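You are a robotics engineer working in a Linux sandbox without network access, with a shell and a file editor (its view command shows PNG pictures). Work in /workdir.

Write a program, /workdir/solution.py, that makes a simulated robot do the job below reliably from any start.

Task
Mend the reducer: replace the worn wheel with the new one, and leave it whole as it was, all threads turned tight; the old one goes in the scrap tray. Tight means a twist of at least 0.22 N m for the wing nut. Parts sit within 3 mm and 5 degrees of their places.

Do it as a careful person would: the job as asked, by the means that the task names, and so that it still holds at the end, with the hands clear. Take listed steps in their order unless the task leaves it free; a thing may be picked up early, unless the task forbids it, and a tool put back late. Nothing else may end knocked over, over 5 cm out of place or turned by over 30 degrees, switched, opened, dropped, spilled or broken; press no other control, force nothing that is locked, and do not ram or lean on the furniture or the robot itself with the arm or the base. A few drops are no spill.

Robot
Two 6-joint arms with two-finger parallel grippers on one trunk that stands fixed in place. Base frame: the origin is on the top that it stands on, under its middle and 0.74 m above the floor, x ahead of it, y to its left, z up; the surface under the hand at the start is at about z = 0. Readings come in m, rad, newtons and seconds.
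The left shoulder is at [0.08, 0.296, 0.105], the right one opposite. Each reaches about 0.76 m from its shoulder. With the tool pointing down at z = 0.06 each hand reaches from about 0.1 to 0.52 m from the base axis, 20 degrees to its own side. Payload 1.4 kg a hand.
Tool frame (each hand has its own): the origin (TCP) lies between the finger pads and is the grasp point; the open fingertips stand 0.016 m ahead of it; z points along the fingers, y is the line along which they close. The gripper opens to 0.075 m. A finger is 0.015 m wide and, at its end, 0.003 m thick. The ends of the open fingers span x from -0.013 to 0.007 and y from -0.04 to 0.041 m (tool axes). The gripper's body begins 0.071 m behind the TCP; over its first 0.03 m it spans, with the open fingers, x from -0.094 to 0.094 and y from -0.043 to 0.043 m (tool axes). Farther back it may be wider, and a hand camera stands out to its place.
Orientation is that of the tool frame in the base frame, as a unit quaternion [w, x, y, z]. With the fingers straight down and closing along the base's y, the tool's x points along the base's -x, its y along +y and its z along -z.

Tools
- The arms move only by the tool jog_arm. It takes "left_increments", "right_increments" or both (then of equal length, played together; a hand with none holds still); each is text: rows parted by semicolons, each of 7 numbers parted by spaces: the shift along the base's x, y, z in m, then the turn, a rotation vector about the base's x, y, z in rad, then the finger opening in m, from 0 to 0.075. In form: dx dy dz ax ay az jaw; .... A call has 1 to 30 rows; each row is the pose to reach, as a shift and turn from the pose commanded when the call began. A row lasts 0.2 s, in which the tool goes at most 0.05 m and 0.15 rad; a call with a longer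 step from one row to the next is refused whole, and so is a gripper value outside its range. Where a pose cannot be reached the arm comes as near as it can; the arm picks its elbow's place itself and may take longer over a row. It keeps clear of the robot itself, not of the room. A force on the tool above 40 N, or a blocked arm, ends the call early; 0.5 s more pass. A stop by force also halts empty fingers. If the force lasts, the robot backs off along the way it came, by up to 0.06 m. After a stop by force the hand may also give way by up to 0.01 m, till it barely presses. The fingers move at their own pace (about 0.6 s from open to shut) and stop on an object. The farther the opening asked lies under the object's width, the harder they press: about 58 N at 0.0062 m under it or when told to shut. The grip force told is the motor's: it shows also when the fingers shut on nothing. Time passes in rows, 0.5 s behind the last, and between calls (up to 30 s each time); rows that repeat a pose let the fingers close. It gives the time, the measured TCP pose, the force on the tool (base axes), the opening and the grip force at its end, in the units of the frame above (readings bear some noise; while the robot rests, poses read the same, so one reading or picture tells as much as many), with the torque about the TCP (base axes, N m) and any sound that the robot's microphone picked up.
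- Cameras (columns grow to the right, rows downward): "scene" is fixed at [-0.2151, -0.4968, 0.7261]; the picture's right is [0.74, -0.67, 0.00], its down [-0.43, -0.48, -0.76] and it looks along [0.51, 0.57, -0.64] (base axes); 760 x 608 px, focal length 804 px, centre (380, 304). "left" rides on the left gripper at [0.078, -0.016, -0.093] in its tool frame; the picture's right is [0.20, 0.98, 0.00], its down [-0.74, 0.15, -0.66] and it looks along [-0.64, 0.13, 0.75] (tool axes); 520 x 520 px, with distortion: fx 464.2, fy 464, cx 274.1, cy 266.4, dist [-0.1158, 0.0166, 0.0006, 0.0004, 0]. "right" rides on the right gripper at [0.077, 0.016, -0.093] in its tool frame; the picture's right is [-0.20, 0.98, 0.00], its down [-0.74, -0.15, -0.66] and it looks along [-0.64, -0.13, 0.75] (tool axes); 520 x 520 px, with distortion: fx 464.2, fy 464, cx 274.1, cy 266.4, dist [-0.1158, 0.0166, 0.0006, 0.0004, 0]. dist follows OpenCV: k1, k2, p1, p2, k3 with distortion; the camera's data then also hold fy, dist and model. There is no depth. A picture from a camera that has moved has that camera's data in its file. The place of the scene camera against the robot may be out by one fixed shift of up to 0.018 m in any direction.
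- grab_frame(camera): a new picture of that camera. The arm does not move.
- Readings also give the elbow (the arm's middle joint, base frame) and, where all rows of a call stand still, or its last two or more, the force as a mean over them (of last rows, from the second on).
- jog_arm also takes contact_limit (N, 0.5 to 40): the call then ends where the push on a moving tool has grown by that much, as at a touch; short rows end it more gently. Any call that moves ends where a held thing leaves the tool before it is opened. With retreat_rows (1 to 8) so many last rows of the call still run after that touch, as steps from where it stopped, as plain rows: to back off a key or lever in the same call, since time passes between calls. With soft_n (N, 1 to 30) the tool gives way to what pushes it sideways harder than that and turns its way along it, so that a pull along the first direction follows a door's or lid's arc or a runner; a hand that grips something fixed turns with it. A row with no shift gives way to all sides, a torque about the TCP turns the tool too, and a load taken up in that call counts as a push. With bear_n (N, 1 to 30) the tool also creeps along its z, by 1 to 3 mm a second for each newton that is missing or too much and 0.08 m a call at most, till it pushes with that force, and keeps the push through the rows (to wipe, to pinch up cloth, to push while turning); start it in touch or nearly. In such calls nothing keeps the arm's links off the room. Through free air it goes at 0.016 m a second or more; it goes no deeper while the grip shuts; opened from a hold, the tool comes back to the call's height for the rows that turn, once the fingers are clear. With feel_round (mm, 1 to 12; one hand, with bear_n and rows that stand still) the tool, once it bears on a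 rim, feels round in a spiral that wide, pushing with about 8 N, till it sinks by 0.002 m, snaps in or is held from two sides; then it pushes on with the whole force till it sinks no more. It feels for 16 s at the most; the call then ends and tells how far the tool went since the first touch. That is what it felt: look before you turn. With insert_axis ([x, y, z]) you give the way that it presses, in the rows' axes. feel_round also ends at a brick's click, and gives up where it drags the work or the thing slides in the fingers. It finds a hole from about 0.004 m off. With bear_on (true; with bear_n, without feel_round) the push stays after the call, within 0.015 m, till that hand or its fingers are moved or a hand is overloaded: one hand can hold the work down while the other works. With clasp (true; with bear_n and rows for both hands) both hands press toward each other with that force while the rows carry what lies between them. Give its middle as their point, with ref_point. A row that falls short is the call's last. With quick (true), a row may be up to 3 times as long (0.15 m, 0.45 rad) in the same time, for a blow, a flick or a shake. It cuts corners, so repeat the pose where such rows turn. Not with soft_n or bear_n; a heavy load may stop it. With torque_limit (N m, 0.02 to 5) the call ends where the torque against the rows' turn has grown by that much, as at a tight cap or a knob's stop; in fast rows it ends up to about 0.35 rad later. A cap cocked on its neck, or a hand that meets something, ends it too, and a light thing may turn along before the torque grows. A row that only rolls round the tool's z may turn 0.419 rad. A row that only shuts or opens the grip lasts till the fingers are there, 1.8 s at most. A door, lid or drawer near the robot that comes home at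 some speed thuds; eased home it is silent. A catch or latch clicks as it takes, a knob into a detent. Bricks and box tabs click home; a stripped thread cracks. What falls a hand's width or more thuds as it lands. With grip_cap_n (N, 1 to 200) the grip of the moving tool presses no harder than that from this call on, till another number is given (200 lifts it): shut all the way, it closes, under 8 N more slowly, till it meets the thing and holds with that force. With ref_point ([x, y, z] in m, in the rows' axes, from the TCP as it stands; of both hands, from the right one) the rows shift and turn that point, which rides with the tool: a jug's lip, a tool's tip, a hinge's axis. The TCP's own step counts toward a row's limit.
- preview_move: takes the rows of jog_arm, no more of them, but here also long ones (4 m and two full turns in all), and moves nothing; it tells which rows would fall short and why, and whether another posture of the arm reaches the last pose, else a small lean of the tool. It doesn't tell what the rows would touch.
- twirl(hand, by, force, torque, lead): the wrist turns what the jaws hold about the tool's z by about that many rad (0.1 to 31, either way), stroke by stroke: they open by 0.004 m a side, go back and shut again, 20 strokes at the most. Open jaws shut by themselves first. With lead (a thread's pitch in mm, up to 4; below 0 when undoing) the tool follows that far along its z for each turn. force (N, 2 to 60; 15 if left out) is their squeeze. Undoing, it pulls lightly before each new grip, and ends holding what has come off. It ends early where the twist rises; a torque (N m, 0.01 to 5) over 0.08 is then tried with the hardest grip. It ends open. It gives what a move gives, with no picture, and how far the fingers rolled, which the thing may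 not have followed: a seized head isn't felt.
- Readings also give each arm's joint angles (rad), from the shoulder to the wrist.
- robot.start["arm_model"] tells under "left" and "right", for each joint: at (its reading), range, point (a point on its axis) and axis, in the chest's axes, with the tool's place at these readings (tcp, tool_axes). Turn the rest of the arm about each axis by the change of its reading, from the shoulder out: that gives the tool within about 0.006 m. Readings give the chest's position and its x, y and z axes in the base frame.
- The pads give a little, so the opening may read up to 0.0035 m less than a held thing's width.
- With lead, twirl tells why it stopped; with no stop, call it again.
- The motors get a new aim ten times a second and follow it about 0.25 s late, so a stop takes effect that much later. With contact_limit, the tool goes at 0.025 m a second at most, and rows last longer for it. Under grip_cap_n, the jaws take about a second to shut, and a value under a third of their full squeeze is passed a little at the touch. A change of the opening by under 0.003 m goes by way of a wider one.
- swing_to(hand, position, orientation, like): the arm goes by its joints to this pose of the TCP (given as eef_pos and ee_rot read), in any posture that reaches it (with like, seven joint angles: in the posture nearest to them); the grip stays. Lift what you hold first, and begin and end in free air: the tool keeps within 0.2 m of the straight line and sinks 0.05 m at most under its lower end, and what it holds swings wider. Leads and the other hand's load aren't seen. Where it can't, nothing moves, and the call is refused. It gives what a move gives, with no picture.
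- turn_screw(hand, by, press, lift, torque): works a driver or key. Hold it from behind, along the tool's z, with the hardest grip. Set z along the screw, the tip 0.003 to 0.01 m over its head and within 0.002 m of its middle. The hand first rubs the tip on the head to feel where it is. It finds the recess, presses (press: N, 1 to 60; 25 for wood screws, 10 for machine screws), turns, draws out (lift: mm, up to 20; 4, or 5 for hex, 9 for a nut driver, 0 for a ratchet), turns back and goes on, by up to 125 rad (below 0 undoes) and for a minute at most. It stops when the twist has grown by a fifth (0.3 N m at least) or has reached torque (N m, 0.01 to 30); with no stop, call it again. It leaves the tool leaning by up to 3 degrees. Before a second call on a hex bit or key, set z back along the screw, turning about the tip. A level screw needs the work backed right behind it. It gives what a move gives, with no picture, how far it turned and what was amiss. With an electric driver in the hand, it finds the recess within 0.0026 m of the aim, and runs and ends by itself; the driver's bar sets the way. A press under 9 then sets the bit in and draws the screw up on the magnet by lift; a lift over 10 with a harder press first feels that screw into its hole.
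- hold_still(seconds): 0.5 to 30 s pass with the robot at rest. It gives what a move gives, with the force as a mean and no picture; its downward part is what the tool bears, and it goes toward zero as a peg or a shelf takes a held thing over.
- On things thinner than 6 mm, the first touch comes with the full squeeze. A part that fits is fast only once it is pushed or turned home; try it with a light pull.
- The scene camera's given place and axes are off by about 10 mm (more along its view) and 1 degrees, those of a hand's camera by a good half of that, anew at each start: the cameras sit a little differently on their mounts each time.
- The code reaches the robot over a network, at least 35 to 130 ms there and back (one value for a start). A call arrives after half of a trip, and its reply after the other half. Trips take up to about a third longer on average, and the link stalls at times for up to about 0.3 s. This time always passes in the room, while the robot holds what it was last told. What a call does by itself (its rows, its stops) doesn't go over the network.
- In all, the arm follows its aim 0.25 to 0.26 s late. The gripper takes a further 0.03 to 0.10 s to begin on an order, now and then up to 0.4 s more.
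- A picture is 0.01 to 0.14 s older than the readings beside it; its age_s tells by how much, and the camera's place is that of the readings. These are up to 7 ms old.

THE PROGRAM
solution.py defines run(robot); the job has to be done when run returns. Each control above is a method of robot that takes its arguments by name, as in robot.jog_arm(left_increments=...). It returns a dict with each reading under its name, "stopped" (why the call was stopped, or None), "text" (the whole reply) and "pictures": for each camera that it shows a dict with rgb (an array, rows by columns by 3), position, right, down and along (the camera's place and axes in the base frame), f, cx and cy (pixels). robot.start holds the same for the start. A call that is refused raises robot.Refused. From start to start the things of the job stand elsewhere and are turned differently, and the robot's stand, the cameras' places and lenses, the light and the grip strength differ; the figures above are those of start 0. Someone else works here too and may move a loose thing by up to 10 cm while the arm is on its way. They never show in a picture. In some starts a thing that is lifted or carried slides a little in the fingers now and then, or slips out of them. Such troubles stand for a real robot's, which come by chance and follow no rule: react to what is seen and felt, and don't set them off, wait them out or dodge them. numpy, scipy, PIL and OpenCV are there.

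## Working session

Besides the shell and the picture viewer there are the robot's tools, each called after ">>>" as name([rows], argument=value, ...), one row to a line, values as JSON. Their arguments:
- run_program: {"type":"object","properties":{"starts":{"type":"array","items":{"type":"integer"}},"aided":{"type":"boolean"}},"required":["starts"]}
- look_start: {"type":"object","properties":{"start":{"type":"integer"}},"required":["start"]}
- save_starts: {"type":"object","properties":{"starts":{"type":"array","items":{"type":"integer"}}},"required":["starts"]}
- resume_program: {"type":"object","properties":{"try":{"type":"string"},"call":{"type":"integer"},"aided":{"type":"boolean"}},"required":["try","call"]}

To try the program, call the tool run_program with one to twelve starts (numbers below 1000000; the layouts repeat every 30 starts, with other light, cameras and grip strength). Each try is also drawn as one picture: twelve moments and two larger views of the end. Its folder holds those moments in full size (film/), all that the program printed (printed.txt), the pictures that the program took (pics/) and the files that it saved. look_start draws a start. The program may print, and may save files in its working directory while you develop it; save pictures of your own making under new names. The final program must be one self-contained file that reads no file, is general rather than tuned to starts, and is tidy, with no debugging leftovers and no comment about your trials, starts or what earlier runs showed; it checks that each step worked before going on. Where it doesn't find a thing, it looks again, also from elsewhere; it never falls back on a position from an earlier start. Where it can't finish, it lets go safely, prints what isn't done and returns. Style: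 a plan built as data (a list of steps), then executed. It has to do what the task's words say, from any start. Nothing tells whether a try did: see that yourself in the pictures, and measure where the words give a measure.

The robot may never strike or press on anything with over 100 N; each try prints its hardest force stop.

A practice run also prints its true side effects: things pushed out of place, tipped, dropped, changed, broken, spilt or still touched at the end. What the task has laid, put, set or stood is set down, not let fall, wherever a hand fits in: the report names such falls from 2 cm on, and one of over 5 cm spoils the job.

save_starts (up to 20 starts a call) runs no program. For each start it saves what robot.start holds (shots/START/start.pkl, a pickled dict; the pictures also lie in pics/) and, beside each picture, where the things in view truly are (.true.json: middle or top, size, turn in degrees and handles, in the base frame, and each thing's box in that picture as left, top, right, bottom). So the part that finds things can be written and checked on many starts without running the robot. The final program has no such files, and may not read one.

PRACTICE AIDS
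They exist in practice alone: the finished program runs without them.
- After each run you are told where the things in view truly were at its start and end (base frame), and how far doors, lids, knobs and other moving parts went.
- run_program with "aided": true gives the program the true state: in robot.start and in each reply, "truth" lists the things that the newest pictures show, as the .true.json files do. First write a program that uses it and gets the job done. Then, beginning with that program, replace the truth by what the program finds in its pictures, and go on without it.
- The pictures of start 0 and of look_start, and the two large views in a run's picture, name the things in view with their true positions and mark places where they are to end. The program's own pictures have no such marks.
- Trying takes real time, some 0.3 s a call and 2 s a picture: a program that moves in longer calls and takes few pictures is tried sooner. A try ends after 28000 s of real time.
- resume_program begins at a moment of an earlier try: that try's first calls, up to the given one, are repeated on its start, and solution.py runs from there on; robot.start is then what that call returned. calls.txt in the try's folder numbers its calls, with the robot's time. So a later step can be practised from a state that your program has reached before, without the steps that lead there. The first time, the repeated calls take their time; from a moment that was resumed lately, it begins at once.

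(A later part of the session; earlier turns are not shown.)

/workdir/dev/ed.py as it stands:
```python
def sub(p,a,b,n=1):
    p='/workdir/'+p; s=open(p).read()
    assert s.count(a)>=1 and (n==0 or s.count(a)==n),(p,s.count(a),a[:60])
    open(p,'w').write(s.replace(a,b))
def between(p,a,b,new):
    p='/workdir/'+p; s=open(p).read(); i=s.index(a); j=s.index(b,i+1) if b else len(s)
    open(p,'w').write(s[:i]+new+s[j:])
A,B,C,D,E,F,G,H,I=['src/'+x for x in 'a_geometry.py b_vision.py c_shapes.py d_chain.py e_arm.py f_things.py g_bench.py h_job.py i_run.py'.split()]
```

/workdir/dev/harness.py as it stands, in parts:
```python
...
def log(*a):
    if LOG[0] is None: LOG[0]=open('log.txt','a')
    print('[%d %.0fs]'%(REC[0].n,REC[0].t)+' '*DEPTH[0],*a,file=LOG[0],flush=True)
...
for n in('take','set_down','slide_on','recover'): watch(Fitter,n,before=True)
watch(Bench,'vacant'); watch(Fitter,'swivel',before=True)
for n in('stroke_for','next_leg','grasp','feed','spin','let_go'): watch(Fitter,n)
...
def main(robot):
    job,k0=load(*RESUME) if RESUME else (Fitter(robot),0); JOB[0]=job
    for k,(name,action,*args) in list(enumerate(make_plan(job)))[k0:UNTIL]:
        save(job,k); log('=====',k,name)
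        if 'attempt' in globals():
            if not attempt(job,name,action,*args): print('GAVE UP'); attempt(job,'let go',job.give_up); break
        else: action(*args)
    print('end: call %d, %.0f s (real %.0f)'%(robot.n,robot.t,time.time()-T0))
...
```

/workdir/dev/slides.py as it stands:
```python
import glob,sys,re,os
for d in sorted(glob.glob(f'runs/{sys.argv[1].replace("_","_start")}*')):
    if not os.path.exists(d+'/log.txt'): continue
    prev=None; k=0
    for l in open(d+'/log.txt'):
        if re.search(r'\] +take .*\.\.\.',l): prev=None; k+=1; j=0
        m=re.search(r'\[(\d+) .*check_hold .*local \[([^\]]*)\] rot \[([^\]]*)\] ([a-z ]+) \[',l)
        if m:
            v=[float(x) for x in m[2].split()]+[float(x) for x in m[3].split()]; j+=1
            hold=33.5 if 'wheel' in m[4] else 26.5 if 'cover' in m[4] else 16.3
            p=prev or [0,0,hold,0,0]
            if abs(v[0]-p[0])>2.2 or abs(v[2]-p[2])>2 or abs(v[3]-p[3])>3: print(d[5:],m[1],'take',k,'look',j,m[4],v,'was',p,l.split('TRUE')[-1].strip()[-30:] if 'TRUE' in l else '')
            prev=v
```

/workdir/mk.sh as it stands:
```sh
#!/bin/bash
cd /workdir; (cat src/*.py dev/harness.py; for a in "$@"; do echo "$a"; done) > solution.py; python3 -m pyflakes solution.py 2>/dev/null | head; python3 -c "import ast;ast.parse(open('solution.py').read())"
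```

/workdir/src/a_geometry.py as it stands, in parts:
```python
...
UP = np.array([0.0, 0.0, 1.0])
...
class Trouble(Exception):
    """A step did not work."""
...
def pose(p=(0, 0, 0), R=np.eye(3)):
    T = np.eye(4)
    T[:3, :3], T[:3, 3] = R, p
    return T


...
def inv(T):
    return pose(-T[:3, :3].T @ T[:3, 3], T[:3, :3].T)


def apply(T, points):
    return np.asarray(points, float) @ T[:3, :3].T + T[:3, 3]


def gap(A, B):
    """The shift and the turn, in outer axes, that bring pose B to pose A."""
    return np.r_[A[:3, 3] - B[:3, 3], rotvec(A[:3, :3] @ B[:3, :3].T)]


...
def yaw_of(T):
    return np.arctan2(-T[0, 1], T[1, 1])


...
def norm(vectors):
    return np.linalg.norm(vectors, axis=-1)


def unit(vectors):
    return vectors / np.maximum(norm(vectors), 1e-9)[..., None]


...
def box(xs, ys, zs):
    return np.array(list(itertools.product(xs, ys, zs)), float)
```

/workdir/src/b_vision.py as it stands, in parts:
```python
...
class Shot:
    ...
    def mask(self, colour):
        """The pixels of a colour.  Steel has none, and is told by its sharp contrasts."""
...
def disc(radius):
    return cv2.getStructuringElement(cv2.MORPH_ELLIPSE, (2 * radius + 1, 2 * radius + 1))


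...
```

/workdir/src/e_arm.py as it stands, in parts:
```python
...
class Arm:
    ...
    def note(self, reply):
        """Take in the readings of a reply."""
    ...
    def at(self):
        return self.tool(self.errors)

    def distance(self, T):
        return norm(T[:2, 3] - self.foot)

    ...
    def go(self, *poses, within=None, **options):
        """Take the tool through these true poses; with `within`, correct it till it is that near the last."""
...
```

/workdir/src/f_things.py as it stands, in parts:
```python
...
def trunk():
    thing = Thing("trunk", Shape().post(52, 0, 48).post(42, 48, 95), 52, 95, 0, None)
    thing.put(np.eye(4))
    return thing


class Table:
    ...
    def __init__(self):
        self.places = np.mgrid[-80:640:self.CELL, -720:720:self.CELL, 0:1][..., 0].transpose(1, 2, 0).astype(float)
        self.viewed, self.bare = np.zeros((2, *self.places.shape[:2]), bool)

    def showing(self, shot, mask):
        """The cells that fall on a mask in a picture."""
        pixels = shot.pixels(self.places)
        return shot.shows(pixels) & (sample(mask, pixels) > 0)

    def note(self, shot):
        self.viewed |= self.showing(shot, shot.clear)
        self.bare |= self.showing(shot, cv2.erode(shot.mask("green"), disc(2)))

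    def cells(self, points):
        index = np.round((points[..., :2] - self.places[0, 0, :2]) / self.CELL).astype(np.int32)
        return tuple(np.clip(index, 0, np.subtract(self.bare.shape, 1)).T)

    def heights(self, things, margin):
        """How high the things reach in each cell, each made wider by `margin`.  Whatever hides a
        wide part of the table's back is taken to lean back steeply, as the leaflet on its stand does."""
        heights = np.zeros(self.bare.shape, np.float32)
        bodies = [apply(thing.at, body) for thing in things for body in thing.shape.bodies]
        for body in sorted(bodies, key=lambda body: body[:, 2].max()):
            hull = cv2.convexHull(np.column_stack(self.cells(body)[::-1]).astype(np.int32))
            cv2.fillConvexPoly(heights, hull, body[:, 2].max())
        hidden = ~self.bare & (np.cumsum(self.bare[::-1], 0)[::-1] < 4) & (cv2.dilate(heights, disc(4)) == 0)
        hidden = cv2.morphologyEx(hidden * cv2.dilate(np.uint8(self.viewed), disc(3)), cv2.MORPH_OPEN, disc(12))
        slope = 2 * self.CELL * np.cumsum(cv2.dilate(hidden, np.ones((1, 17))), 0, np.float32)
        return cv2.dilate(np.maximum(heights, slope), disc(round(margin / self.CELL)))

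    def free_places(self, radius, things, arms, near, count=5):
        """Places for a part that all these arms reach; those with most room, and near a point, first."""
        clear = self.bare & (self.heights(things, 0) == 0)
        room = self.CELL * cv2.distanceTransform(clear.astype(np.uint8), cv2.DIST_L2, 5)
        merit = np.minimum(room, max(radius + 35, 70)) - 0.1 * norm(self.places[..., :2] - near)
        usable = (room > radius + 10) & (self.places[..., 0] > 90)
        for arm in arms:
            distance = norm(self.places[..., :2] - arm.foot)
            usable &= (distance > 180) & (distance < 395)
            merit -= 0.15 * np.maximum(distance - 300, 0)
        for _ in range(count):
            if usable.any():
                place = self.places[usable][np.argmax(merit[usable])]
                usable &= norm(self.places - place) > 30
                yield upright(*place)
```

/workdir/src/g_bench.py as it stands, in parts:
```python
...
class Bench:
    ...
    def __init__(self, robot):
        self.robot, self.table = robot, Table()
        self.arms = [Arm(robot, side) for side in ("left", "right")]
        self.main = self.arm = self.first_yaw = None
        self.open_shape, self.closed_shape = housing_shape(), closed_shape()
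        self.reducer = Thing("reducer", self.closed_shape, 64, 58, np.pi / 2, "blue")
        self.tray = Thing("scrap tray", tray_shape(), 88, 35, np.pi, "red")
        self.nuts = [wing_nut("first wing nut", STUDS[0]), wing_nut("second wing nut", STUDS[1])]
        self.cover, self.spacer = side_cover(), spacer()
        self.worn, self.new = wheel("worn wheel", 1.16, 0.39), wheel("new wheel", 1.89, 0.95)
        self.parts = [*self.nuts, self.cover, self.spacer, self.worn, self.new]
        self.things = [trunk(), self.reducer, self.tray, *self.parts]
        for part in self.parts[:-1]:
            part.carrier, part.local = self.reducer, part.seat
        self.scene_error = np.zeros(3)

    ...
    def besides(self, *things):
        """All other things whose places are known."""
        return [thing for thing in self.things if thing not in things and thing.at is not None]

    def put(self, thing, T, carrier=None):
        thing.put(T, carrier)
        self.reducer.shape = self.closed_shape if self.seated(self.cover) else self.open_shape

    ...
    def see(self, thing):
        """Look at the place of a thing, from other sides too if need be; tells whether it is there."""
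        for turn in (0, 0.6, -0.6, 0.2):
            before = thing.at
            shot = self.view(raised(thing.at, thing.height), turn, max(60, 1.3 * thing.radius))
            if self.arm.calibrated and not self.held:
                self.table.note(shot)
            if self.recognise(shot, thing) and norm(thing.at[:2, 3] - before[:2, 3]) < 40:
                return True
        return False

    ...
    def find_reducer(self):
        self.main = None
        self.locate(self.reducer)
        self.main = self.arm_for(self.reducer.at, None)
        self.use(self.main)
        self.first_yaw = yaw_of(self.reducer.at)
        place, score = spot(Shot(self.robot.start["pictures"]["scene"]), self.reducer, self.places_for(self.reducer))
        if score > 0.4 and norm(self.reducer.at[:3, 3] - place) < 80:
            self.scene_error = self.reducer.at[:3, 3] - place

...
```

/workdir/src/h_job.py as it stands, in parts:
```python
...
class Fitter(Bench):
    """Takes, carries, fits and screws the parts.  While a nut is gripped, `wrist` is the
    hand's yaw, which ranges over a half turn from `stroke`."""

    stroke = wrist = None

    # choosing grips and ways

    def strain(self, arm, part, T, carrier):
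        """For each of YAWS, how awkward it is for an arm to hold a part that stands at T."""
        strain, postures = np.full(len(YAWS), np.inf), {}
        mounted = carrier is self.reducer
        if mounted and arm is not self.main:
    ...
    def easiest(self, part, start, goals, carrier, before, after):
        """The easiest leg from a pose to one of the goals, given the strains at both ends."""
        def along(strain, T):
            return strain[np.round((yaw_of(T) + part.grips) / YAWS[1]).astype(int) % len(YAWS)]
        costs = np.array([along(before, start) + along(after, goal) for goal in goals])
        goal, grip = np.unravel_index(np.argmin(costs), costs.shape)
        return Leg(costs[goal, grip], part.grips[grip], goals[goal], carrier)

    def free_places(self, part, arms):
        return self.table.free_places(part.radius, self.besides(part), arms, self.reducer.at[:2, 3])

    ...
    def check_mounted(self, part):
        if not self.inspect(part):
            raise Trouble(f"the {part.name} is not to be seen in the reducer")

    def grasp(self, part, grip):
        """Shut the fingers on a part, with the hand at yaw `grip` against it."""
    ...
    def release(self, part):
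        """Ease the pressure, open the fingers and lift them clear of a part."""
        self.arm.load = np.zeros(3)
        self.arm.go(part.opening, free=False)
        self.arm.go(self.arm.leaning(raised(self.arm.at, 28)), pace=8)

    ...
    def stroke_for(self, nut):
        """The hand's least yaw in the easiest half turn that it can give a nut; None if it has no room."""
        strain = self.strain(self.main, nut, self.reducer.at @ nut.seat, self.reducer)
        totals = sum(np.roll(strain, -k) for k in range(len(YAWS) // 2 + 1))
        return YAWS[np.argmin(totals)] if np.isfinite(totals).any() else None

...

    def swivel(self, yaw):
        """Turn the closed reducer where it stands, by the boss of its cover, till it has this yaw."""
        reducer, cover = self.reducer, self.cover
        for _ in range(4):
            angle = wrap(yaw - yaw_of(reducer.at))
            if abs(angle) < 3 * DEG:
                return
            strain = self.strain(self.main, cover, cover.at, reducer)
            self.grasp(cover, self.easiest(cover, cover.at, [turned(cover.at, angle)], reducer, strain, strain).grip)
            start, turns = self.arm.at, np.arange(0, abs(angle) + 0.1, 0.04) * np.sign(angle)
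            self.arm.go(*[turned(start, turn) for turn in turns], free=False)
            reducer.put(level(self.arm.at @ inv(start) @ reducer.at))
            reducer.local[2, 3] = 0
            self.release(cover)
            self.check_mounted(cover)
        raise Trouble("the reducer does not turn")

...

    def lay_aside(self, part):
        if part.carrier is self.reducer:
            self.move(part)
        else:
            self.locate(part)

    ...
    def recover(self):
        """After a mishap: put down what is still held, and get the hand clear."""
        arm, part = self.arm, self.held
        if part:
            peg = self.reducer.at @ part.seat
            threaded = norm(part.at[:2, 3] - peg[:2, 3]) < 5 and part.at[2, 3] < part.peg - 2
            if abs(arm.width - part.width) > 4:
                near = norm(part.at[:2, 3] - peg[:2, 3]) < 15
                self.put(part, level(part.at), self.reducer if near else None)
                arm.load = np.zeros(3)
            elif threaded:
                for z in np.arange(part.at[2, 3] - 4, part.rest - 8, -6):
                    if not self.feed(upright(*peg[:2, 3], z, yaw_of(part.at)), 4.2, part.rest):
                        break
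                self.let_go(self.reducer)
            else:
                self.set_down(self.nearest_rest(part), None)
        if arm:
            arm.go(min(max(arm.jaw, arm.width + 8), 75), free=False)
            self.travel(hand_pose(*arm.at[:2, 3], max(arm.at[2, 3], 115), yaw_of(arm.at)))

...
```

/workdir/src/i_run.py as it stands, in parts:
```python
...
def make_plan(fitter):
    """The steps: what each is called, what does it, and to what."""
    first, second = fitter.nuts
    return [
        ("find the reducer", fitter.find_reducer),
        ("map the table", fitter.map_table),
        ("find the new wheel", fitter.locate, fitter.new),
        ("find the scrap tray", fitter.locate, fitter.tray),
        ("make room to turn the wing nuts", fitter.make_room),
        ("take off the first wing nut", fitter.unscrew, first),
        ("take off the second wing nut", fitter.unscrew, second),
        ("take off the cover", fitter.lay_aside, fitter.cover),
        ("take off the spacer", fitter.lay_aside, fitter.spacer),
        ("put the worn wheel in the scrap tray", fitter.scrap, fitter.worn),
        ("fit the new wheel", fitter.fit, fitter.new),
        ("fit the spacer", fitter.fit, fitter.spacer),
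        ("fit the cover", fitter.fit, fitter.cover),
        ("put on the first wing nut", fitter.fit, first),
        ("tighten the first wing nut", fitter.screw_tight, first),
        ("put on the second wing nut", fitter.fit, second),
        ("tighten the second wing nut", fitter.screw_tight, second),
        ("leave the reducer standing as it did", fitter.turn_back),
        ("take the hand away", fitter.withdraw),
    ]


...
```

>>> resume_program(try="024_start63", call=60, aided=true)

```text
start 63: the program ran to its end; ended at 81 s after 21 calls; force stops 0; side effects: none; picture: runs/028_start63/film.png
truly, at the start (base frame, m): keyed shaft middle [0.17, 0.15, 0.047], turned -180.0 degrees; new wheel middle [0.247, 0.01, 0.016], turned 159.0 degrees; side cover middle [0.17, 0.15, 0.061], turned -90.0 degrees; wing nut middle [0.13, 0.19, 0.069], turned -90.0 degrees; wing nut middle [0.21, 0.11, 0.069], turned -90.0 degrees; scrap tray top [0.225, -0.121, 0.004], turned -98.0 degrees; reducer housing middle [0.177, 0.14, 0.036], turned -90.0 degrees; leaflet middle [0.456, 0.088, 0.133], turned -87.0 degrees; scrap tray middle [0.225, -0.121, 0.018], turned -98.0 degrees
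truly, at the end (base frame, m): keyed shaft middle [0.17, 0.15, 0.047], turned -180.0 degrees; new wheel middle [0.247, 0.01, 0.016], turned 159.0 degrees; side cover middle [0.17, 0.15, 0.061], turned -90.0 degrees; wing nut middle [0.13, 0.19, 0.069], turned -90.0 degrees; wing nut middle [0.21, 0.11, 0.069], turned -90.0 degrees; scrap tray top [0.225, -0.121, 0.004], turned -98.0 degrees; reducer housing middle [0.177, 0.14, 0.036], turned -90.0 degrees; scrap tray middle [0.225, -0.121, 0.018], turned -98.0 degrees; leaflet middle [0.456, 0.088, 0.133], turned -87.0 degrees
[-0.1  0.2  0.6  2.8  3.1 -2.6]
0 110 ....................oooo............
0 120 ....................oooooo..........
0 130 ...................ooooooooooo......
0 140 .......ooooooooooooooooooooooo......
0 150 ......ooooooooooooooooooooooooo.....
0 160 ......ooooooooooooooooooooooooo.....
5 110 ....................ooooooo.........
5 120 ....................oooooooooo......
5 130 ..................ooooooooooooo.....
5 140 ......ooooooooooooooooooooooooo.....
5 150 ......ooooooooooooooooooooooooo.....
5 160 ......ooooooooooooooooooooooooo.....
-5 110 ....................oo..............
-5 120 ....................ooo.............
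-5 130 ...................oooooo...........
-5 140 ...................ooooooooo........
-5 150 .......ooooooooooooooooooooooo......
-5 160 ......ooooooooooooooooooooooooo.....
```

```bash
cd /workdir && cat > /tmp/e.py <<'E'
exec(open('/workdir/dev/ed.py').read())
between(H,'    def swivel(','    def lay_aside(','''    # sliding the reducer

    def roomier_place(self):
        """The nearest clear place for the reducer at which both nuts are farther from the arm's foot."""
        def nearest_nut(shift):
            return min(self.main.distance(pose(shift) @ nut.at) for nut in self.nuts)
        room = self.table.room(self.table.heights(self.besides(), 0) == 0)
        corners = apply(self.reducer.at, np.vstack(self.reducer.shape.bodies))
        shifts = [shift for shift in box(range(-90, 91, 5), range(-90, 91, 5), [0])
                  if nearest_nut(shift) > max(148, nearest_nut(0 * UP) + 8)]
        return self.reducer.at[:3, 3] + min(
            shifts, key=lambda shift: norm(shift) - 2 * min(25, room[self.table.cells(corners + shift)].min()))

    def slide_reducer(self, place):
        """Slide the closed reducer to a place by the boss of its cover, bearing a part of its weight."""
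        arm, reducer, cover = self.main, self.reducer, self.cover
        for _ in range(4):
            self.check_mounted(cover)
            way = place - reducer.at[:3, 3]
            if norm(way) < 2.5:
                return
            strain = self.strain(arm, cover, cover.at, reducer) + self.strain(arm, cover, pose(way) @ cover.at, reducer)
            self.grasp(cover, self.easiest(cover, cover.at, [cover.at], reducer, strain, strain).grip)
            grip, stood, aim, moved = arm.at, reducer.at, np.zeros(3), np.zeros(3)
            arm.load = 12 * UP + 14 * unit(way)
            while moved @ unit(way) < norm(way) + 2.5 and norm(aim - moved) < 30:
                left = way + 4 * unit(way) - moved
                aim += unit(left) * min(norm(left), 10)
                arm.go(pose(aim) @ grip, pace=3, free=False)
                moved = gap(arm.at, grip)[:3] * [1, 1, 0]
                reducer.put(pose(moved - 3 * unit(way)) @ stood)
            arm.load = np.zeros(3)
            arm.go(reducer.at @ inv(stood) @ grip, pace=8, free=False)
            self.release(cover)
        raise Trouble("the reducer does not slide")

    # the steps

    def make_room(self):
        """If the hand would meet its own arm in turning a nut, slide the reducer outward."""
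        for _ in range(3):
            self.check_mounted(self.cover)
            if all(self.stroke_for(nut) is not None for nut in self.nuts):
                return
            self.home = self.reducer.at[:3, 3] if self.home is None else self.home
            self.slide_reducer(self.roomier_place())

    def slide_back(self):
        if self.home is not None:
            self.slide_reducer(self.home)

''')
sub(H,'self.table.heights(self.besides(), 0) == 0)','self.table.heights(self.besides(), 0) <= self.table.heights(riders, 0, leaflet=False))') if False else None
sub(H,'''        room = self.table.room(self.table.heights(self.besides(), 0) == 0)
''','''        room = self.table.room(self.table.heights([trunk(), self.tray, self.new], 0) == 0)
''')
sub(H,'''from `stroke`."""

    stroke = wrist = None''','''from `stroke`.  `home` is where the reducer stood,
    if it had to be moved."""

    stroke = wrist = home = None''')
sub(G,"self.main = self.arm = self.first_yaw = None","self.main = self.arm = None")
sub(G,"        self.first_yaw = yaw_of(self.reducer.at)\n","")
sub(I,'("leave the reducer standing as it did", fitter.turn_back)','("leave the reducer where it stood", fitter.slide_back)')
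between(F,'    def note(self, shot)','    def cells(','''    def note(self, shot, things):
        """Enter a picture.  Whatever hides a wide part of the table's back, and is none of
        the things, is taken to lean back steeply, as the leaflet on its stand does."""
        self.viewed |= self.showing(shot, shot.clear)
        self.bare |= self.showing(shot, cv2.erode(shot.mask("green"), disc(2)))
        self.slope[:] = 0
        hidden = ~self.bare & (np.cumsum(self.bare[::-1], 0)[::-1] < 4) & (self.heights(things, 16) == 0)
        hidden = cv2.morphologyEx(hidden * cv2.dilate(np.uint8(self.viewed), disc(3)), cv2.MORPH_OPEN, disc(12))
        self.slope = 2 * self.CELL * np.cumsum(cv2.dilate(hidden, np.ones((1, 17))), 0, np.float32)

''')
between(F,'    def heights(','    def free_places(','''    def heights(self, things, margin):
        """How high the slope and the things reach in each cell, each made wider by `margin`."""
        heights = self.slope.copy()
        bodies = [apply(thing.at, body) for thing in things for body in thing.shape.bodies]
        for body in sorted(bodies, key=lambda body: body[:, 2].max()):
            hull = cv2.convexHull(np.column_stack(self.cells(body)[::-1]).astype(np.int32))
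            cv2.fillConvexPoly(heights, hull, body[:, 2].max())
        return cv2.dilate(heights, disc(round(margin / self.CELL)))

    def room(self, clear):
        """How far each cell is from the nearest one that is not clear."""
        return self.CELL * cv2.distanceTransform(np.uint8(clear), cv2.DIST_L2, 5)

''')
sub(F,'''        clear = self.bare & (self.heights(things, 0) == 0)
        room = self.CELL * cv2.distanceTransform(clear.astype(np.uint8), cv2.DIST_L2, 5)
''','''        room = self.room(self.bare & (self.heights(things, 0) == 0))
''')
sub(F,'''*self.places.shape[:2]), bool)
''','''*self.places.shape[:2]), bool)
        self.slope = np.zeros(self.bare.shape, np.float32)
''')
sub(G,'self.table.note(shot)','self.table.note(shot, self.besides())',2)
sub(H,'''        if arm:
            arm.go(min(''','''        if arm:
            arm.load = np.zeros(3)
            arm.go(min(''')
sub(H,'''self.reducer if near else None)
                arm.load = np.zeros(3)
''','''self.reducer if near else None)
''')
sub('dev/harness.py',"'swivel'","'slide_reducer'")
E
python3 /tmp/e.py; ./mk.sh
```

```text
(no output)
```

>>> run_program(starts=[93,101,131,96,97,102,106,109,110,111,115,118], aided=true)

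```text
start 93: the program ran to its end; ended at 844 s after 576 calls; force stops 0; side effects: none; picture: runs/029_start93/film.png
truly, at the start (base frame, m): keyed shaft middle [0.17, 0.15, 0.047], turned -180.0 degrees; new wheel middle [0.247, 0.01, 0.016], turned 159.0 degrees; side cover middle [0.17, 0.15, 0.061], turned -90.0 degrees; wing nut middle [0.13, 0.19, 0.069], turned -90.0 degrees; wing nut middle [0.21, 0.11, 0.069], turned -90.0 degrees; scrap tray top [0.225, -0.121, 0.004], turned -98.0 degrees; reducer housing middle [0.177, 0.14, 0.036], turned -90.0 degrees; leaflet middle [0.456, 0.088, 0.133], turned -87.0 degrees; scrap tray middle [0.225, -0.121, 0.018], turned -98.0 degrees
truly, at the end (base frame, m): keyed shaft middle [0.172, 0.149, 0.047], turned 180.0 degrees; side cover middle [0.171, 0.149, 0.061], turned -90.0 degrees; wing nut middle [0.132, 0.19, 0.069], turned 73.0 degrees; wing nut middle [0.211, 0.109, 0.069], turned 88.0 degrees; worn wheel middle [0.222, -0.12, 0.02], turned 101.0 degrees; reducer housing middle [0.178, 0.14, 0.036], turned -90.0 degrees; scrap tray middle [0.225, -0.121, 0.018], turned -98.0 degrees; leaflet middle [0.456, 0.088, 0.133], turned -87.0 degrees
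fit the spacer: the spacer is not where it was
end: call 576, 844 s (real 2105)

start 101: the program ran to its end; ended at 1050 s after 723 calls; force stops 0; side effects: none; picture: runs/029_start101/film.png
truly, at the start (base frame, m): keyed shaft middle [0.17, 0.2, 0.047], turned -180.0 degrees; new wheel middle [0.141, 0.01, 0.016], turned -69.0 degrees; side cover middle [0.17, 0.2, 0.061], turned -90.0 degrees; wing nut middle [0.13, 0.24, 0.069], turned -90.0 degrees; wing nut middle [0.21, 0.16, 0.069], turned -90.0 degrees; scrap tray top [0.289, -0.135, 0.004], turned -74.0 degrees; leaflet middle [0.406, 0.234, 0.133], turned -100.0 degrees; reducer housing middle [0.177, 0.19, 0.036], turned -90.0 degrees; scrap tray middle [0.289, -0.135, 0.018], turned -74.0 degrees
truly, at the end (base frame, m): keyed shaft middle [0.168, 0.202, 0.047], turned -178.0 degrees; side cover middle [0.168, 0.201, 0.061], turned -87.0 degrees; wing nut middle [0.126, 0.24, 0.069], turned -83.0 degrees; wing nut middle [0.21, 0.163, 0.069], turned 98.0 degrees; worn wheel middle [0.288, -0.133, 0.02], turned -104.0 degrees; scrap tray top [0.289, -0.135, 0.004], turned -74.0 degrees; leaflet middle [0.407, 0.234, 0.133], turned -99.0 degrees; reducer housing middle [0.175, 0.192, 0.036], turned -87.0 degrees; scrap tray middle [0.289, -0.135, 0.018], turned -74.0 degrees
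take off the spacer: the fingers missed the spacer
leave the reducer where it stood: the reducer does not slide
leave the reducer where it stood: the left hand does not get to its place
end: call 723, 1050 s (real 2599)

start 131: the program ran to its end; ended at 870 s after 615 calls; force stops 0; side effects: none; picture: runs/029_start131/film.png
truly, at the start (base frame, m): keyed shaft middle [0.17, 0.2, 0.047], turned -180.0 degrees; new wheel middle [0.141, 0.01, 0.016], turned -69.0 degrees; side cover middle [0.17, 0.2, 0.061], turned -90.0 degrees; wing nut middle [0.13, 0.24, 0.069], turned -90.0 degrees; wing nut middle [0.21, 0.16, 0.069], turned -90.0 degrees; scrap tray top [0.289, -0.135, 0.004], turned -74.0 degrees; leaflet middle [0.406, 0.234, 0.133], turned -100.0 degrees; reducer housing middle [0.177, 0.19, 0.036], turned -90.0 degrees; scrap tray middle [0.289, -0.135, 0.018], turned -74.0 degrees
truly, at the end (base frame, m): keyed shaft middle [0.17, 0.197, 0.047], turned -180.0 degrees; side cover middle [0.17, 0.197, 0.061], turned -89.0 degrees; wing nut middle [0.129, 0.236, 0.069], turned 93.0 degrees; wing nut middle [0.211, 0.157, 0.069], turned 96.0 degrees; worn wheel middle [0.287, -0.134, 0.02], turned -104.0 degrees; leaflet middle [0.408, 0.234, 0.133], turned -99.0 degrees; reducer housing middle [0.178, 0.187, 0.036], turned -89.0 degrees; scrap tray middle [0.289, -0.135, 0.018], turned -74.0 degrees
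take off the spacer: the fingers missed the spacer
end: call 615, 870 s (real 2134)

start 96: the program ran to its end; ended at 795 s after 631 calls; force stops 0; side effects: none; picture: runs/029_start96/film.png
truly, at the start (base frame, m): keyed shaft middle [0.22, 0.05, 0.047], turned -180.0 degrees; new wheel middle [0.092, -0.121, 0.016], turned 174.0 degrees; side cover middle [0.22, 0.05, 0.061], turned -90.0 degrees; wing nut middle [0.18, 0.09, 0.069], turned -90.0 degrees; wing nut middle [0.26, 0.01, 0.069], turned -90.0 degrees; scrap tray top [0.221, -0.252, 0.004], turned -92.0 degrees; scrap tray middle [0.221, -0.252, 0.018], turned -92.0 degrees; leaflet middle [0.518, 0.033, 0.133], turned -85.0 degrees; reducer housing middle [0.227, 0.04, 0.036], turned -90.0 degrees
truly, at the end (base frame, m): keyed shaft middle [0.221, 0.05, 0.047], turned 179.0 degrees; side cover middle [0.221, 0.05, 0.061], turned -91.0 degrees; wing nut middle [0.181, 0.09, 0.069], turned 72.0 degrees; wing nut middle [0.1, 0.109, 0.011], turned 151.0 degrees; worn wheel middle [0.219, -0.253, 0.02], turned 89.0 degrees; scrap tray top [0.221, -0.252, 0.004], turned -92.0 degrees; scrap tray middle [0.221, -0.252, 0.018], turned -92.0 degrees; reducer housing middle [0.228, 0.04, 0.036], turned -90.0 degrees; leaflet middle [0.518, 0.033, 0.133], turned -85.0 degrees
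put the worn wheel in the scrap tray: the right arm was stopped: stopped in row 7 (right hand): the held thing left the tool; the commanded pose is now the measured one
fit the new wheel: the right arm was stopped: stopped in row 9 (right hand): the held thing left the tool; the commanded pose is now the measured one
put on the second wing nut: the left hand does not get to its place
put on the second wing nut: the left hand does not get to its place
put on the second wing nut: the left hand does not get to its place
put on the second wing nut: the left hand does not get to its place
put on the second wing nut: the left hand does not get to its place
GAVE UP
end: call 631, 795 s (real 1787)

start 97: the program ran to its end; ended at 734 s after 523 calls; force stops 0; side effects: none; picture: runs/029_start97/film.png
truly, at the start (base frame, m): keyed shaft middle [0.22, 0.15, 0.047], turned -180.0 degrees; new wheel middle [0.085, 0.09, 0.016], turned 47.0 degrees; side cover middle [0.22, 0.15, 0.061], turned -90.0 degrees; wing nut middle [0.18, 0.19, 0.069], turned -90.0 degrees; wing nut middle [0.26, 0.11, 0.069], turned -90.0 degrees; scrap tray top [0.203, -0.103, 0.004], turned -73.0 degrees; leaflet middle [0.473, 0.246, 0.133], turned -104.0 degrees; reducer housing middle [0.227, 0.14, 0.036], turned -90.0 degrees; scrap tray middle [0.203, -0.103, 0.018], turned -73.0 degrees
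truly, at the end (base frame, m): keyed shaft middle [0.22, 0.15, 0.047], turned -180.0 degrees; side cover middle [0.22, 0.15, 0.061], turned -90.0 degrees; wing nut middle [0.18, 0.19, 0.069], turned 99.0 degrees; wing nut middle [0.26, 0.11, 0.069], turned -81.0 degrees; worn wheel middle [0.202, -0.104, 0.02], turned 146.0 degrees; scrap tray top [0.203, -0.103, 0.004], turned -73.0 degrees; reducer housing middle [0.227, 0.14, 0.036], turned -90.0 degrees; leaflet middle [0.473, 0.246, 0.133], turned -104.0 degrees; scrap tray middle [0.203, -0.103, 0.018], turned -73.0 degrees
end: call 523, 734 s (real 1656)

start 102: the program ran to its end; ended at 810 s after 586 calls; force stops 0; side effects: none; picture: runs/029_start102/film.png
truly, at the start (base frame, m): keyed shaft middle [0.22, 0.15, 0.047], turned -180.0 degrees; new wheel middle [0.256, -0.017, 0.016], turned -101.0 degrees; side cover middle [0.22, 0.15, 0.061], turned -90.0 degrees; wing nut middle [0.18, 0.19, 0.069], turned -90.0 degrees; wing nut middle [0.26, 0.11, 0.069], turned -90.0 degrees; scrap tray top [0.226, -0.175, 0.004], turned -95.0 degrees; leaflet middle [0.432, 0.176, 0.133], turned -89.0 degrees; reducer housing middle [0.227, 0.14, 0.036], turned -90.0 degrees; scrap tray middle [0.226, -0.175, 0.018], turned -95.0 degrees
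truly, at the end (base frame, m): keyed shaft middle [0.22, 0.15, 0.047], turned -179.0 degrees; side cover middle [0.22, 0.15, 0.061], turned -90.0 degrees; wing nut middle [0.18, 0.19, 0.069], turned 92.0 degrees; wing nut middle [0.26, 0.11, 0.069], turned 98.0 degrees; worn wheel middle [0.225, -0.178, 0.02], turned 125.0 degrees; scrap tray middle [0.226, -0.175, 0.018], turned -95.0 degrees; reducer housing middle [0.227, 0.14, 0.036], turned -90.0 degrees; leaflet middle [0.432, 0.176, 0.133], turned -89.0 degrees
fit the new wheel: the left arm was stopped: stopped in row 12 (left hand): the held thing left the tool; the commanded pose is now the measured one
end: call 586, 810 s (real 1919)

start 106: the program ran to its end; ended at 787 s after 544 calls; force stops 0; side effects: none; picture: runs/029_start106/film.png
truly, at the start (base frame, m): keyed shaft middle [0.22, 0.15, 0.047], turned -180.0 degrees; new wheel middle [0.282, 0.0, 0.016], turned 49.0 degrees; side cover middle [0.22, 0.15, 0.061], turned -90.0 degrees; wing nut middle [0.18, 0.19, 0.069], turned -90.0 degrees; wing nut middle [0.26, 0.11, 0.069], turned -90.0 degrees; scrap tray top [0.311, -0.201, 0.004], turned -91.0 degrees; scrap tray middle [0.311, -0.201, 0.018], turned -91.0 degrees; leaflet middle [0.491, 0.252, 0.133], turned -74.0 degrees; reducer housing middle [0.227, 0.14, 0.036], turned -90.0 degrees
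truly, at the end (base frame, m): keyed shaft middle [0.22, 0.15, 0.047], turned 180.0 degrees; side cover middle [0.22, 0.15, 0.061], turned -90.0 degrees; wing nut middle [0.18, 0.19, 0.069], turned 91.0 degrees; wing nut middle [0.26, 0.11, 0.069], turned 82.0 degrees; worn wheel middle [0.313, -0.202, 0.02], turned 119.0 degrees; scrap tray top [0.311, -0.201, 0.004], turned -91.0 degrees; scrap tray middle [0.311, -0.201, 0.018], turned -91.0 degrees; reducer housing middle [0.227, 0.14, 0.036], turned -90.0 degrees; leaflet middle [0.491, 0.252, 0.133], turned -74.0 degrees
end: call 544, 787 s (real 1797)

start 109: the program ran to its end; ended at 792 s after 558 calls; force stops 0; side effects: none; picture: runs/029_start109/film.png
truly, at the start (base frame, m): keyed shaft middle [0.22, 0.15, 0.047], turned -180.0 degrees; new wheel middle [0.335, -0.015, 0.016], turned 113.0 degrees; side cover middle [0.22, 0.15, 0.061], turned -90.0 degrees; wing nut middle [0.18, 0.19, 0.069], turned -90.0 degrees; wing nut middle [0.26, 0.11, 0.069], turned -90.0 degrees; scrap tray top [0.337, -0.194, 0.004], turned -105.0 degrees; leaflet middle [0.505, 0.205, 0.133], turned -91.0 degrees; scrap tray middle [0.337, -0.194, 0.018], turned -105.0 degrees; reducer housing middle [0.227, 0.14, 0.036], turned -90.0 degrees
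truly, at the end (base frame, m): keyed shaft middle [0.22, 0.15, 0.047], turned 180.0 degrees; side cover middle [0.22, 0.15, 0.061], turned -90.0 degrees; wing nut middle [0.26, 0.11, 0.069], turned -80.0 degrees; worn wheel middle [0.338, -0.196, 0.02], turned 114.0 degrees; scrap tray top [0.337, -0.194, 0.004], turned -105.0 degrees; scrap tray middle [0.337, -0.194, 0.018], turned -105.0 degrees; reducer housing middle [0.227, 0.141, 0.036], turned -90.0 degrees; leaflet middle [0.505, 0.205, 0.133], turned -91.0 degrees
end: call 558, 792 s (real 1743)

start 110: the program ran to its end; ended at 834 s after 556 calls; force stops 0; side effects: none; picture: runs/029_start110/film.png
truly, at the start (base frame, m): keyed shaft middle [0.22, 0.1, 0.047], turned -180.0 degrees; new wheel middle [0.251, -0.071, 0.016], turned -124.0 degrees; side cover middle [0.22, 0.1, 0.061], turned -90.0 degrees; wing nut middle [0.18, 0.14, 0.069], turned -90.0 degrees; wing nut middle [0.26, 0.06, 0.069], turned -90.0 degrees; leaflet middle [0.542, 0.185, 0.133], turned -94.0 degrees; scrap tray middle [0.216, -0.239, 0.018], turned -78.0 degrees; reducer housing middle [0.227, 0.09, 0.036], turned -90.0 degrees
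truly, at the end (base frame, m): keyed shaft middle [0.22, 0.1, 0.047], turned 180.0 degrees; side cover middle [0.22, 0.1, 0.061], turned -90.0 degrees; wing nut middle [0.18, 0.14, 0.069], turned 82.0 degrees; wing nut middle [0.26, 0.06, 0.069], turned 82.0 degrees; worn wheel middle [0.217, -0.24, 0.02], turned 111.0 degrees; scrap tray middle [0.216, -0.239, 0.018], turned -78.0 degrees; reducer housing middle [0.227, 0.09, 0.036], turned -90.0 degrees; leaflet middle [0.542, 0.185, 0.133], turned -94.0 degrees
end: call 556, 834 s (real 1923)

start 111: the program ran to its end; ended at 790 s after 568 calls; force stops 0; side effects: none; picture: runs/029_start111/film.png
truly, at the start (base frame, m): keyed shaft middle [0.22, 0.15, 0.047], turned -180.0 degrees; new wheel middle [0.344, 0.147, 0.016], turned 28.0 degrees; side cover middle [0.22, 0.15, 0.061], turned -90.0 degrees; wing nut middle [0.18, 0.19, 0.069], turned -90.0 degrees; wing nut middle [0.26, 0.11, 0.069], turned -90.0 degrees; scrap tray top [0.167, -0.137, 0.004], turned -112.0 degrees; reducer housing middle [0.227, 0.14, 0.036], turned -90.0 degrees; leaflet middle [0.532, 0.03, 0.133], turned -97.0 degrees; scrap tray middle [0.167, -0.137, 0.018], turned -112.0 degrees
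truly, at the end (base frame, m): keyed shaft middle [0.22, 0.15, 0.047], turned 180.0 degrees; side cover middle [0.22, 0.15, 0.061], turned -90.0 degrees; wing nut middle [0.26, 0.11, 0.069], turned -96.0 degrees; worn wheel middle [0.166, -0.138, 0.02], turned 97.0 degrees; scrap tray top [0.167, -0.137, 0.004], turned -112.0 degrees; reducer housing middle [0.227, 0.14, 0.036], turned -90.0 degrees; scrap tray middle [0.167, -0.137, 0.018], turned -112.0 degrees; leaflet middle [0.532, 0.03, 0.133], turned -97.0 degrees
take off the spacer: the fingers missed the spacer
end: call 568, 790 s (real 1856)

start 115: the program ran to its end; ended at 747 s after 515 calls; force stops 0; side effects: none; picture: runs/029_start115/film.png
truly, at the start (base frame, m): keyed shaft middle [0.22, 0.15, 0.047], turned -180.0 degrees; new wheel middle [0.286, -0.018, 0.016], turned 18.0 degrees; side cover middle [0.22, 0.15, 0.061], turned -90.0 degrees; wing nut middle [0.18, 0.19, 0.069], turned -90.0 degrees; wing nut middle [0.26, 0.11, 0.069], turned -90.0 degrees; scrap tray top [0.278, -0.195, 0.004], turned -116.0 degrees; leaflet middle [0.527, 0.208, 0.133], turned -84.0 degrees; scrap tray middle [0.278, -0.195, 0.018], turned -116.0 degrees; reducer housing middle [0.227, 0.14, 0.036], turned -90.0 degrees
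truly, at the end (base frame, m): keyed shaft middle [0.22, 0.15, 0.047], turned -180.0 degrees; side cover middle [0.22, 0.15, 0.061], turned -90.0 degrees; wing nut middle [0.18, 0.19, 0.069], turned 94.0 degrees; wing nut middle [0.26, 0.11, 0.069], turned -83.0 degrees; worn wheel middle [0.279, -0.197, 0.02], turned 134.0 degrees; scrap tray top [0.278, -0.195, 0.004], turned -116.0 degrees; scrap tray middle [0.278, -0.195, 0.018], turned -116.0 degrees; reducer housing middle [0.227, 0.14, 0.036], turned -90.0 degrees; leaflet middle [0.527, 0.208, 0.133], turned -84.0 degrees
end: call 515, 747 s (real 1684)

start 118: the program ran to its end; ended at 807 s after 591 calls; force stops 0; side effects: none; picture: runs/029_start118/film.png
truly, at the start (base frame, m): keyed shaft middle [0.22, 0.1, 0.047], turned -180.0 degrees; new wheel middle [0.305, -0.027, 0.016], turned -1.0 degrees; side cover middle [0.22, 0.1, 0.061], turned -90.0 degrees; wing nut middle [0.18, 0.14, 0.069], turned -90.0 degrees; wing nut middle [0.26, 0.06, 0.069], turned -90.0 degrees; scrap tray top [0.32, -0.201, 0.004], turned -81.0 degrees; scrap tray middle [0.32, -0.201, 0.018], turned -81.0 degrees; leaflet middle [0.509, 0.115, 0.133], turned -82.0 degrees; reducer housing middle [0.227, 0.09, 0.036], turned -90.0 degrees
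truly, at the end (base frame, m): keyed shaft middle [0.22, 0.1, 0.047], turned 180.0 degrees; side cover middle [0.22, 0.1, 0.061], turned -90.0 degrees; wing nut middle [0.18, 0.14, 0.069], turned 85.0 degrees; wing nut middle [0.26, 0.06, 0.069], turned -93.0 degrees; worn wheel middle [0.321, -0.2, 0.02], turned 119.0 degrees; scrap tray top [0.32, -0.201, 0.004], turned -81.0 degrees; scrap tray middle [0.32, -0.201, 0.018], turned -81.0 degrees; reducer housing middle [0.227, 0.09, 0.036], turned -90.0 degrees; leaflet middle [0.509, 0.115, 0.133], turned -82.0 degrees
fit the cover: the cover is not where it was
end: call 591, 807 s (real 1907)
```

```bash
cd /workdir; cat > dev/ctx.sh <<'E'
#!/bin/bash
# ctx.sh run_start pattern before after [max]
grep -v preview_move runs/${1/_/_start}/log.txt | grep -m${5:-1} -B$3 -A$4 -E "$2" | sed -E 's/ +/ /g; s/ l0.0//g; s/; the commanded.*//' | cut -c1-185
E
chmod +x dev/ctx.sh; dev/ctx.sh 029_96 'TROUBLE.*get to its' 7 0 2; echo; dev/ctx.sh 029_96 'TROUBLE.*left the tool' 4 7 2; echo; dev/ctx.sh 029_102 'TROUBLE.*left the tool' 4 9 2; python3 dev/moved.py 029; python3 dev/slides.py 029
```

```text
[508 689s] recognise True sc 0.82/0.82/0.82 n120 second wing nut [ 95.1 103.8 -0.1] y-29.2 TRUE [100 109 0] y151.0 l0
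[508 689s] find True second wing nut [ 95.1 103.8 -0.1] y-29.2
[510 689s] next_leg cost 2.4 grip 0 goal [253.8 3.4 58. ] y-50.8 reducer second wing nut [ 95.1 103.8 -0.1] y-29.2
[510 689s] take second wing nut 0.00 ...
[512 693s] travel left hand [ 94.8 105.4 39.5] y-29.0 l0.7 w 51.9 calls 2
[513 693s] follow True sc 0.78 n120 second wing nut [ 95.3 104.1 0.1] y-28.8 TRUE [100 109 0] y151.0 l0
[521 698s] follow True sc 0.74 n120 second wing nut [ 94.9 104.1 -0.3] y-28.8 TRUE [100 109 0] y151.0 l0
[530 706s] !!!! TROUBLE the left hand does not get to its place
--
[534 711s] recognise True sc 0.80/0.79/0.80 n120 second wing nut [ 95.4 103.9 -0.1] y-29.2 TRUE [100 109 0] y151.0 l0
[534 711s] find True second wing nut [ 95.4 103.9 -0.1] y-29.2
[536 711s] next_leg cost 2.4 grip 0 goal [253.8 3.4 58. ] y-50.8 reducer second wing nut [ 95.4 103.9 -0.1] y-29.2
[536 711s] take second wing nut 0.00 ...
[538 714s] travel left hand [ 94.9 104.9 39.5] y-29.2 l0.3 w 51.7 calls 2
[539 714s] follow True sc 0.77 n120 second wing nut [ 95.3 104.6 0.3] y-29.0 TRUE [100 109 0] y151.0 l0
[545 719s] follow True sc 0.75 n120 second wing nut [ 95. 104.5 -0.3] y-28.9 TRUE [100 109 0] y151.0 l0
[554 726s] !!!! TROUBLE the left hand does not get to its place

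[269 406s] check_hold sc 0.68/0.68/0.68/0.68/0.68 n177 local [ 0.3 -0. 33.2] rot [0.2 0.2] worn wheel [110.1 -29.2 8.7] y-30.5 l0.1 TRUE [117 -25 8] y150.0 l0
[269 406s] take worn wheel [110.1 -29.2 8.7] y-30.5 l0.1
[269 406s] set_down worn wheel [ 211.9 -259.9 2.2] y-92.5 ...
[270 408s] ! jog_arm: stopped in row 7 (right hand): the held thing left the tool
[270 408s] !!!! TROUBLE the right arm was stopped: stopped in row 7 (right hand): the held thing left the tool
[270 408s] recover ...
[272 411s] travel right hand [152.1 -60.9 111.2] y68.8 l0.3 w 30.4 calls 1
[272 411s] recover 
[272 411s] find scrap tray ...
[273 414s] travel right hand [ 201.1 -259.5 148.7] y14.9 l0.5 w 75.0 calls 1
[274 414s] recognise True sc 0.80/0.80/0.80 n263 scrap tray [ 211.6 -259.7 -1.5] y87.5 TRUE [221 -252 0] y-92.0 l0
[274 414s] find True scrap tray [ 211.6 -259.7 -1.5] y87.5
--
[312 452s] check_hold sc 0.84/0.84/0.83/0.84/0.83 n178 local [ 0.2 -0. 32.9] rot [0.4 0.1] new wheel [ 85.7 -123.3 9.7] y174.2 l0.2 TRUE [92 -119 9] y174.0 l0
[312 452s] take new wheel [ 85.7 -123.3 9.7] y174.2 l0.2
[312 452s] set_down new wheel [112. -32. 0.] y170.0 ...
[313 454s] ! jog_arm: stopped in row 9 (right hand): the held thing left the tool
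[313 454s] !!!! TROUBLE the right arm was stopped: stopped in row 9 (right hand): the held thing left the tool
[313 454s] recover ...
[315 456s] travel right hand [112. -35.4 117.5] y80.2 l1.5 w 30.7 calls 1
[315 456s] recover 
[315 456s] find new wheel ...
[316 461s] travel right hand [ 220.8 -337.5 146.9] y-14.4 l1.0 w 75.0 calls 1
[317 466s] travel left hand [109.2 -18. 77.9] y-81.6 l0.4 w 75.0 calls 1
[318 466s] recognise True sc 0.89/0.80/0.80 n143 new wheel [ 86.8 -123.9 0.7] y174.5 TRUE [92 -118 0] y174.0 l0

[297 444s] check_hold sc 0.86/0.86/0.86/0.86/0.86 n173 local [ 0.6 -0.1 33.2] rot [0.2 0.2] new wheel [241.9 -29.4 10.4] y-101.2 l0.6 TRUE [259 -18 8] y-101.0 l1
[297 444s] take new wheel [241.9 -29.4 10.4] y-101.2 l0.6
[297 444s] slide_on new wheel [205.5 139.6 18. ] y179.6 ...
[298 446s] ! jog_arm: stopped in row 12 (left hand): the held thing left the tool
[298 446s] !!!! TROUBLE the left arm was stopped: stopped in row 12 (left hand): the held thing left the tool
[298 446s] recover ...
[300 449s] travel left hand [237.3 52.7 120.3] y-48.5 l0.7 w 30.4 calls 1
[300 449s] recover 
[300 449s] find new wheel ...
[301 451s] travel left hand [221.4 75.9 72.5] y-54.3 l0.2 w 74.9 calls 1
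[302 451s] recognise True sc 0.80/0.80/0.70 n174 new wheel [243. 0.4 -0.3] y-116.6 TRUE [259 12 0] y-116.0 l0
[303 453s] travel left hand [222.1 10.7 80.7] y-24.2 l0.9 w 74.9 calls 1
[304 453s] recognise True sc 0.86/0.85/0.58 n218 new wheel [242.4 0.2 0.6] y-116.6 TRUE [259 12 0] y-116.0 l0
[304 453s] find True new wheel [242.4 0.2 0.6] y-116.6
runs/029_start101 side cover 68-84 [46, -47, 0, 1]; reducer housing 68-84 [46, -46, 0, 1]; side cover 90-100 [-2, 3, 0, -1]; reducer housing 90-100 [-2, 3, 0, -1]; worn wheel 247-253 [0, 0, 0, -2]; new wheel 566-581 [-28, 27, 0, 0]; side cover 566-581 [-28, 27, 0, 0]; reducer housing 566-581 [-27, 27, 0, 0]; new wheel 609-630 [-13, 12, 0, 0]; side cover 609-630 [-13, 12, 0, 0]; reducer housing 609-630 [-13, 11, 0, 0]; new wheel 691-701 [-5, 23, 0, 3]; side cover 691-701 [-6, 23, 0, 1]; reducer housing 691-701 [-6, 24, 0, 1]; new wheel 711-722 [1, -18, 0, 1]; side cover 711-722 [2, -19, 0, 2]; reducer housing 711-722 [1, -19, 0, 2]
runs/029_start102 
runs/029_start106 
runs/029_start109 
runs/029_start110 
runs/029_start111 new wheel 113-115 [-17, -56, 0, 7]
runs/029_start115 
runs/029_start118 
runs/029_start131 side cover 70-86 [47, -47, 0, 1]; reducer housing 70-86 [47, -47, 0, 1]; side cover 92-104 [-3, 2, 0, 0]; reducer housing 92-104 [-2, 3, 0, 0]; worn wheel 246-252 [0, 0, 0, -2]; new wheel 558-573 [-29, 31, 0, 1]; side cover 558-573 [-29, 31, 0, 0]; reducer housing 558-573 [-29, 30, 0, 0]; new wheel 601-614 [-15, 11, 0, 0]; side cover 601-614 [-15, 11, 0, 0]; reducer housing 601-614 [-15, 11, 0, 0]
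runs/029_start93 side cover 72-84 [28, -16, 0, 0]; reducer housing 72-84 [28, -16, 0, 0]; new wheel 562-575 [-27, 15, 0, 0]; side cover 562-575 [-27, 15, 0, 0]; reducer housing 562-575 [-27, 16, 0, 0]
runs/029_start96 
runs/029_start97 
029_start101 320 take 7 look 2 new wheel [-0.8, 0.1, 36.6, 0.6, -0.1] was [-0.2, -0.1, 33.5, -0.1, 0.3] [215 155 101] y178.0 l1
029_start102 390 take 10 look 2 cover [-0.5, 0.2, 28.2, 0.3, -0.2] was [-0.8, 0.1, 26.0, 0.6, -0.4] [221 151 105] y-87.0 l1
029_start111 474 take 11 look 2 second wing nut [3.3, -0.4, 12.4, -3.5, 0.2] was [0.1, 0.2, 15.3, 0.4, -0.2] [259 109 87] y-50.0 l0
029_start111 505 take 11 look 5 second wing nut [0.0, 0.0, 15.8, -1.8, 0.5] was [3.2, -0.4, 12.6, -3.7, 0.2] [262 107 71] y-50.0 l1
029_start93 267 take 5 look 2 worn wheel [0.1, 0.4, 43.1, 0.7, -0.7] was [0.4, 0.1, 33.7, 0.2, -0.1] [222 -120 4] y102.0 l0
029_start93 365 take 9 look 2 cover [0.2, 0.1, 30.1, 0.0, -0.1] was [0.0, 0.1, 26.2, 0.2, -0.2] [197 134 103] y-86.0 l0
```

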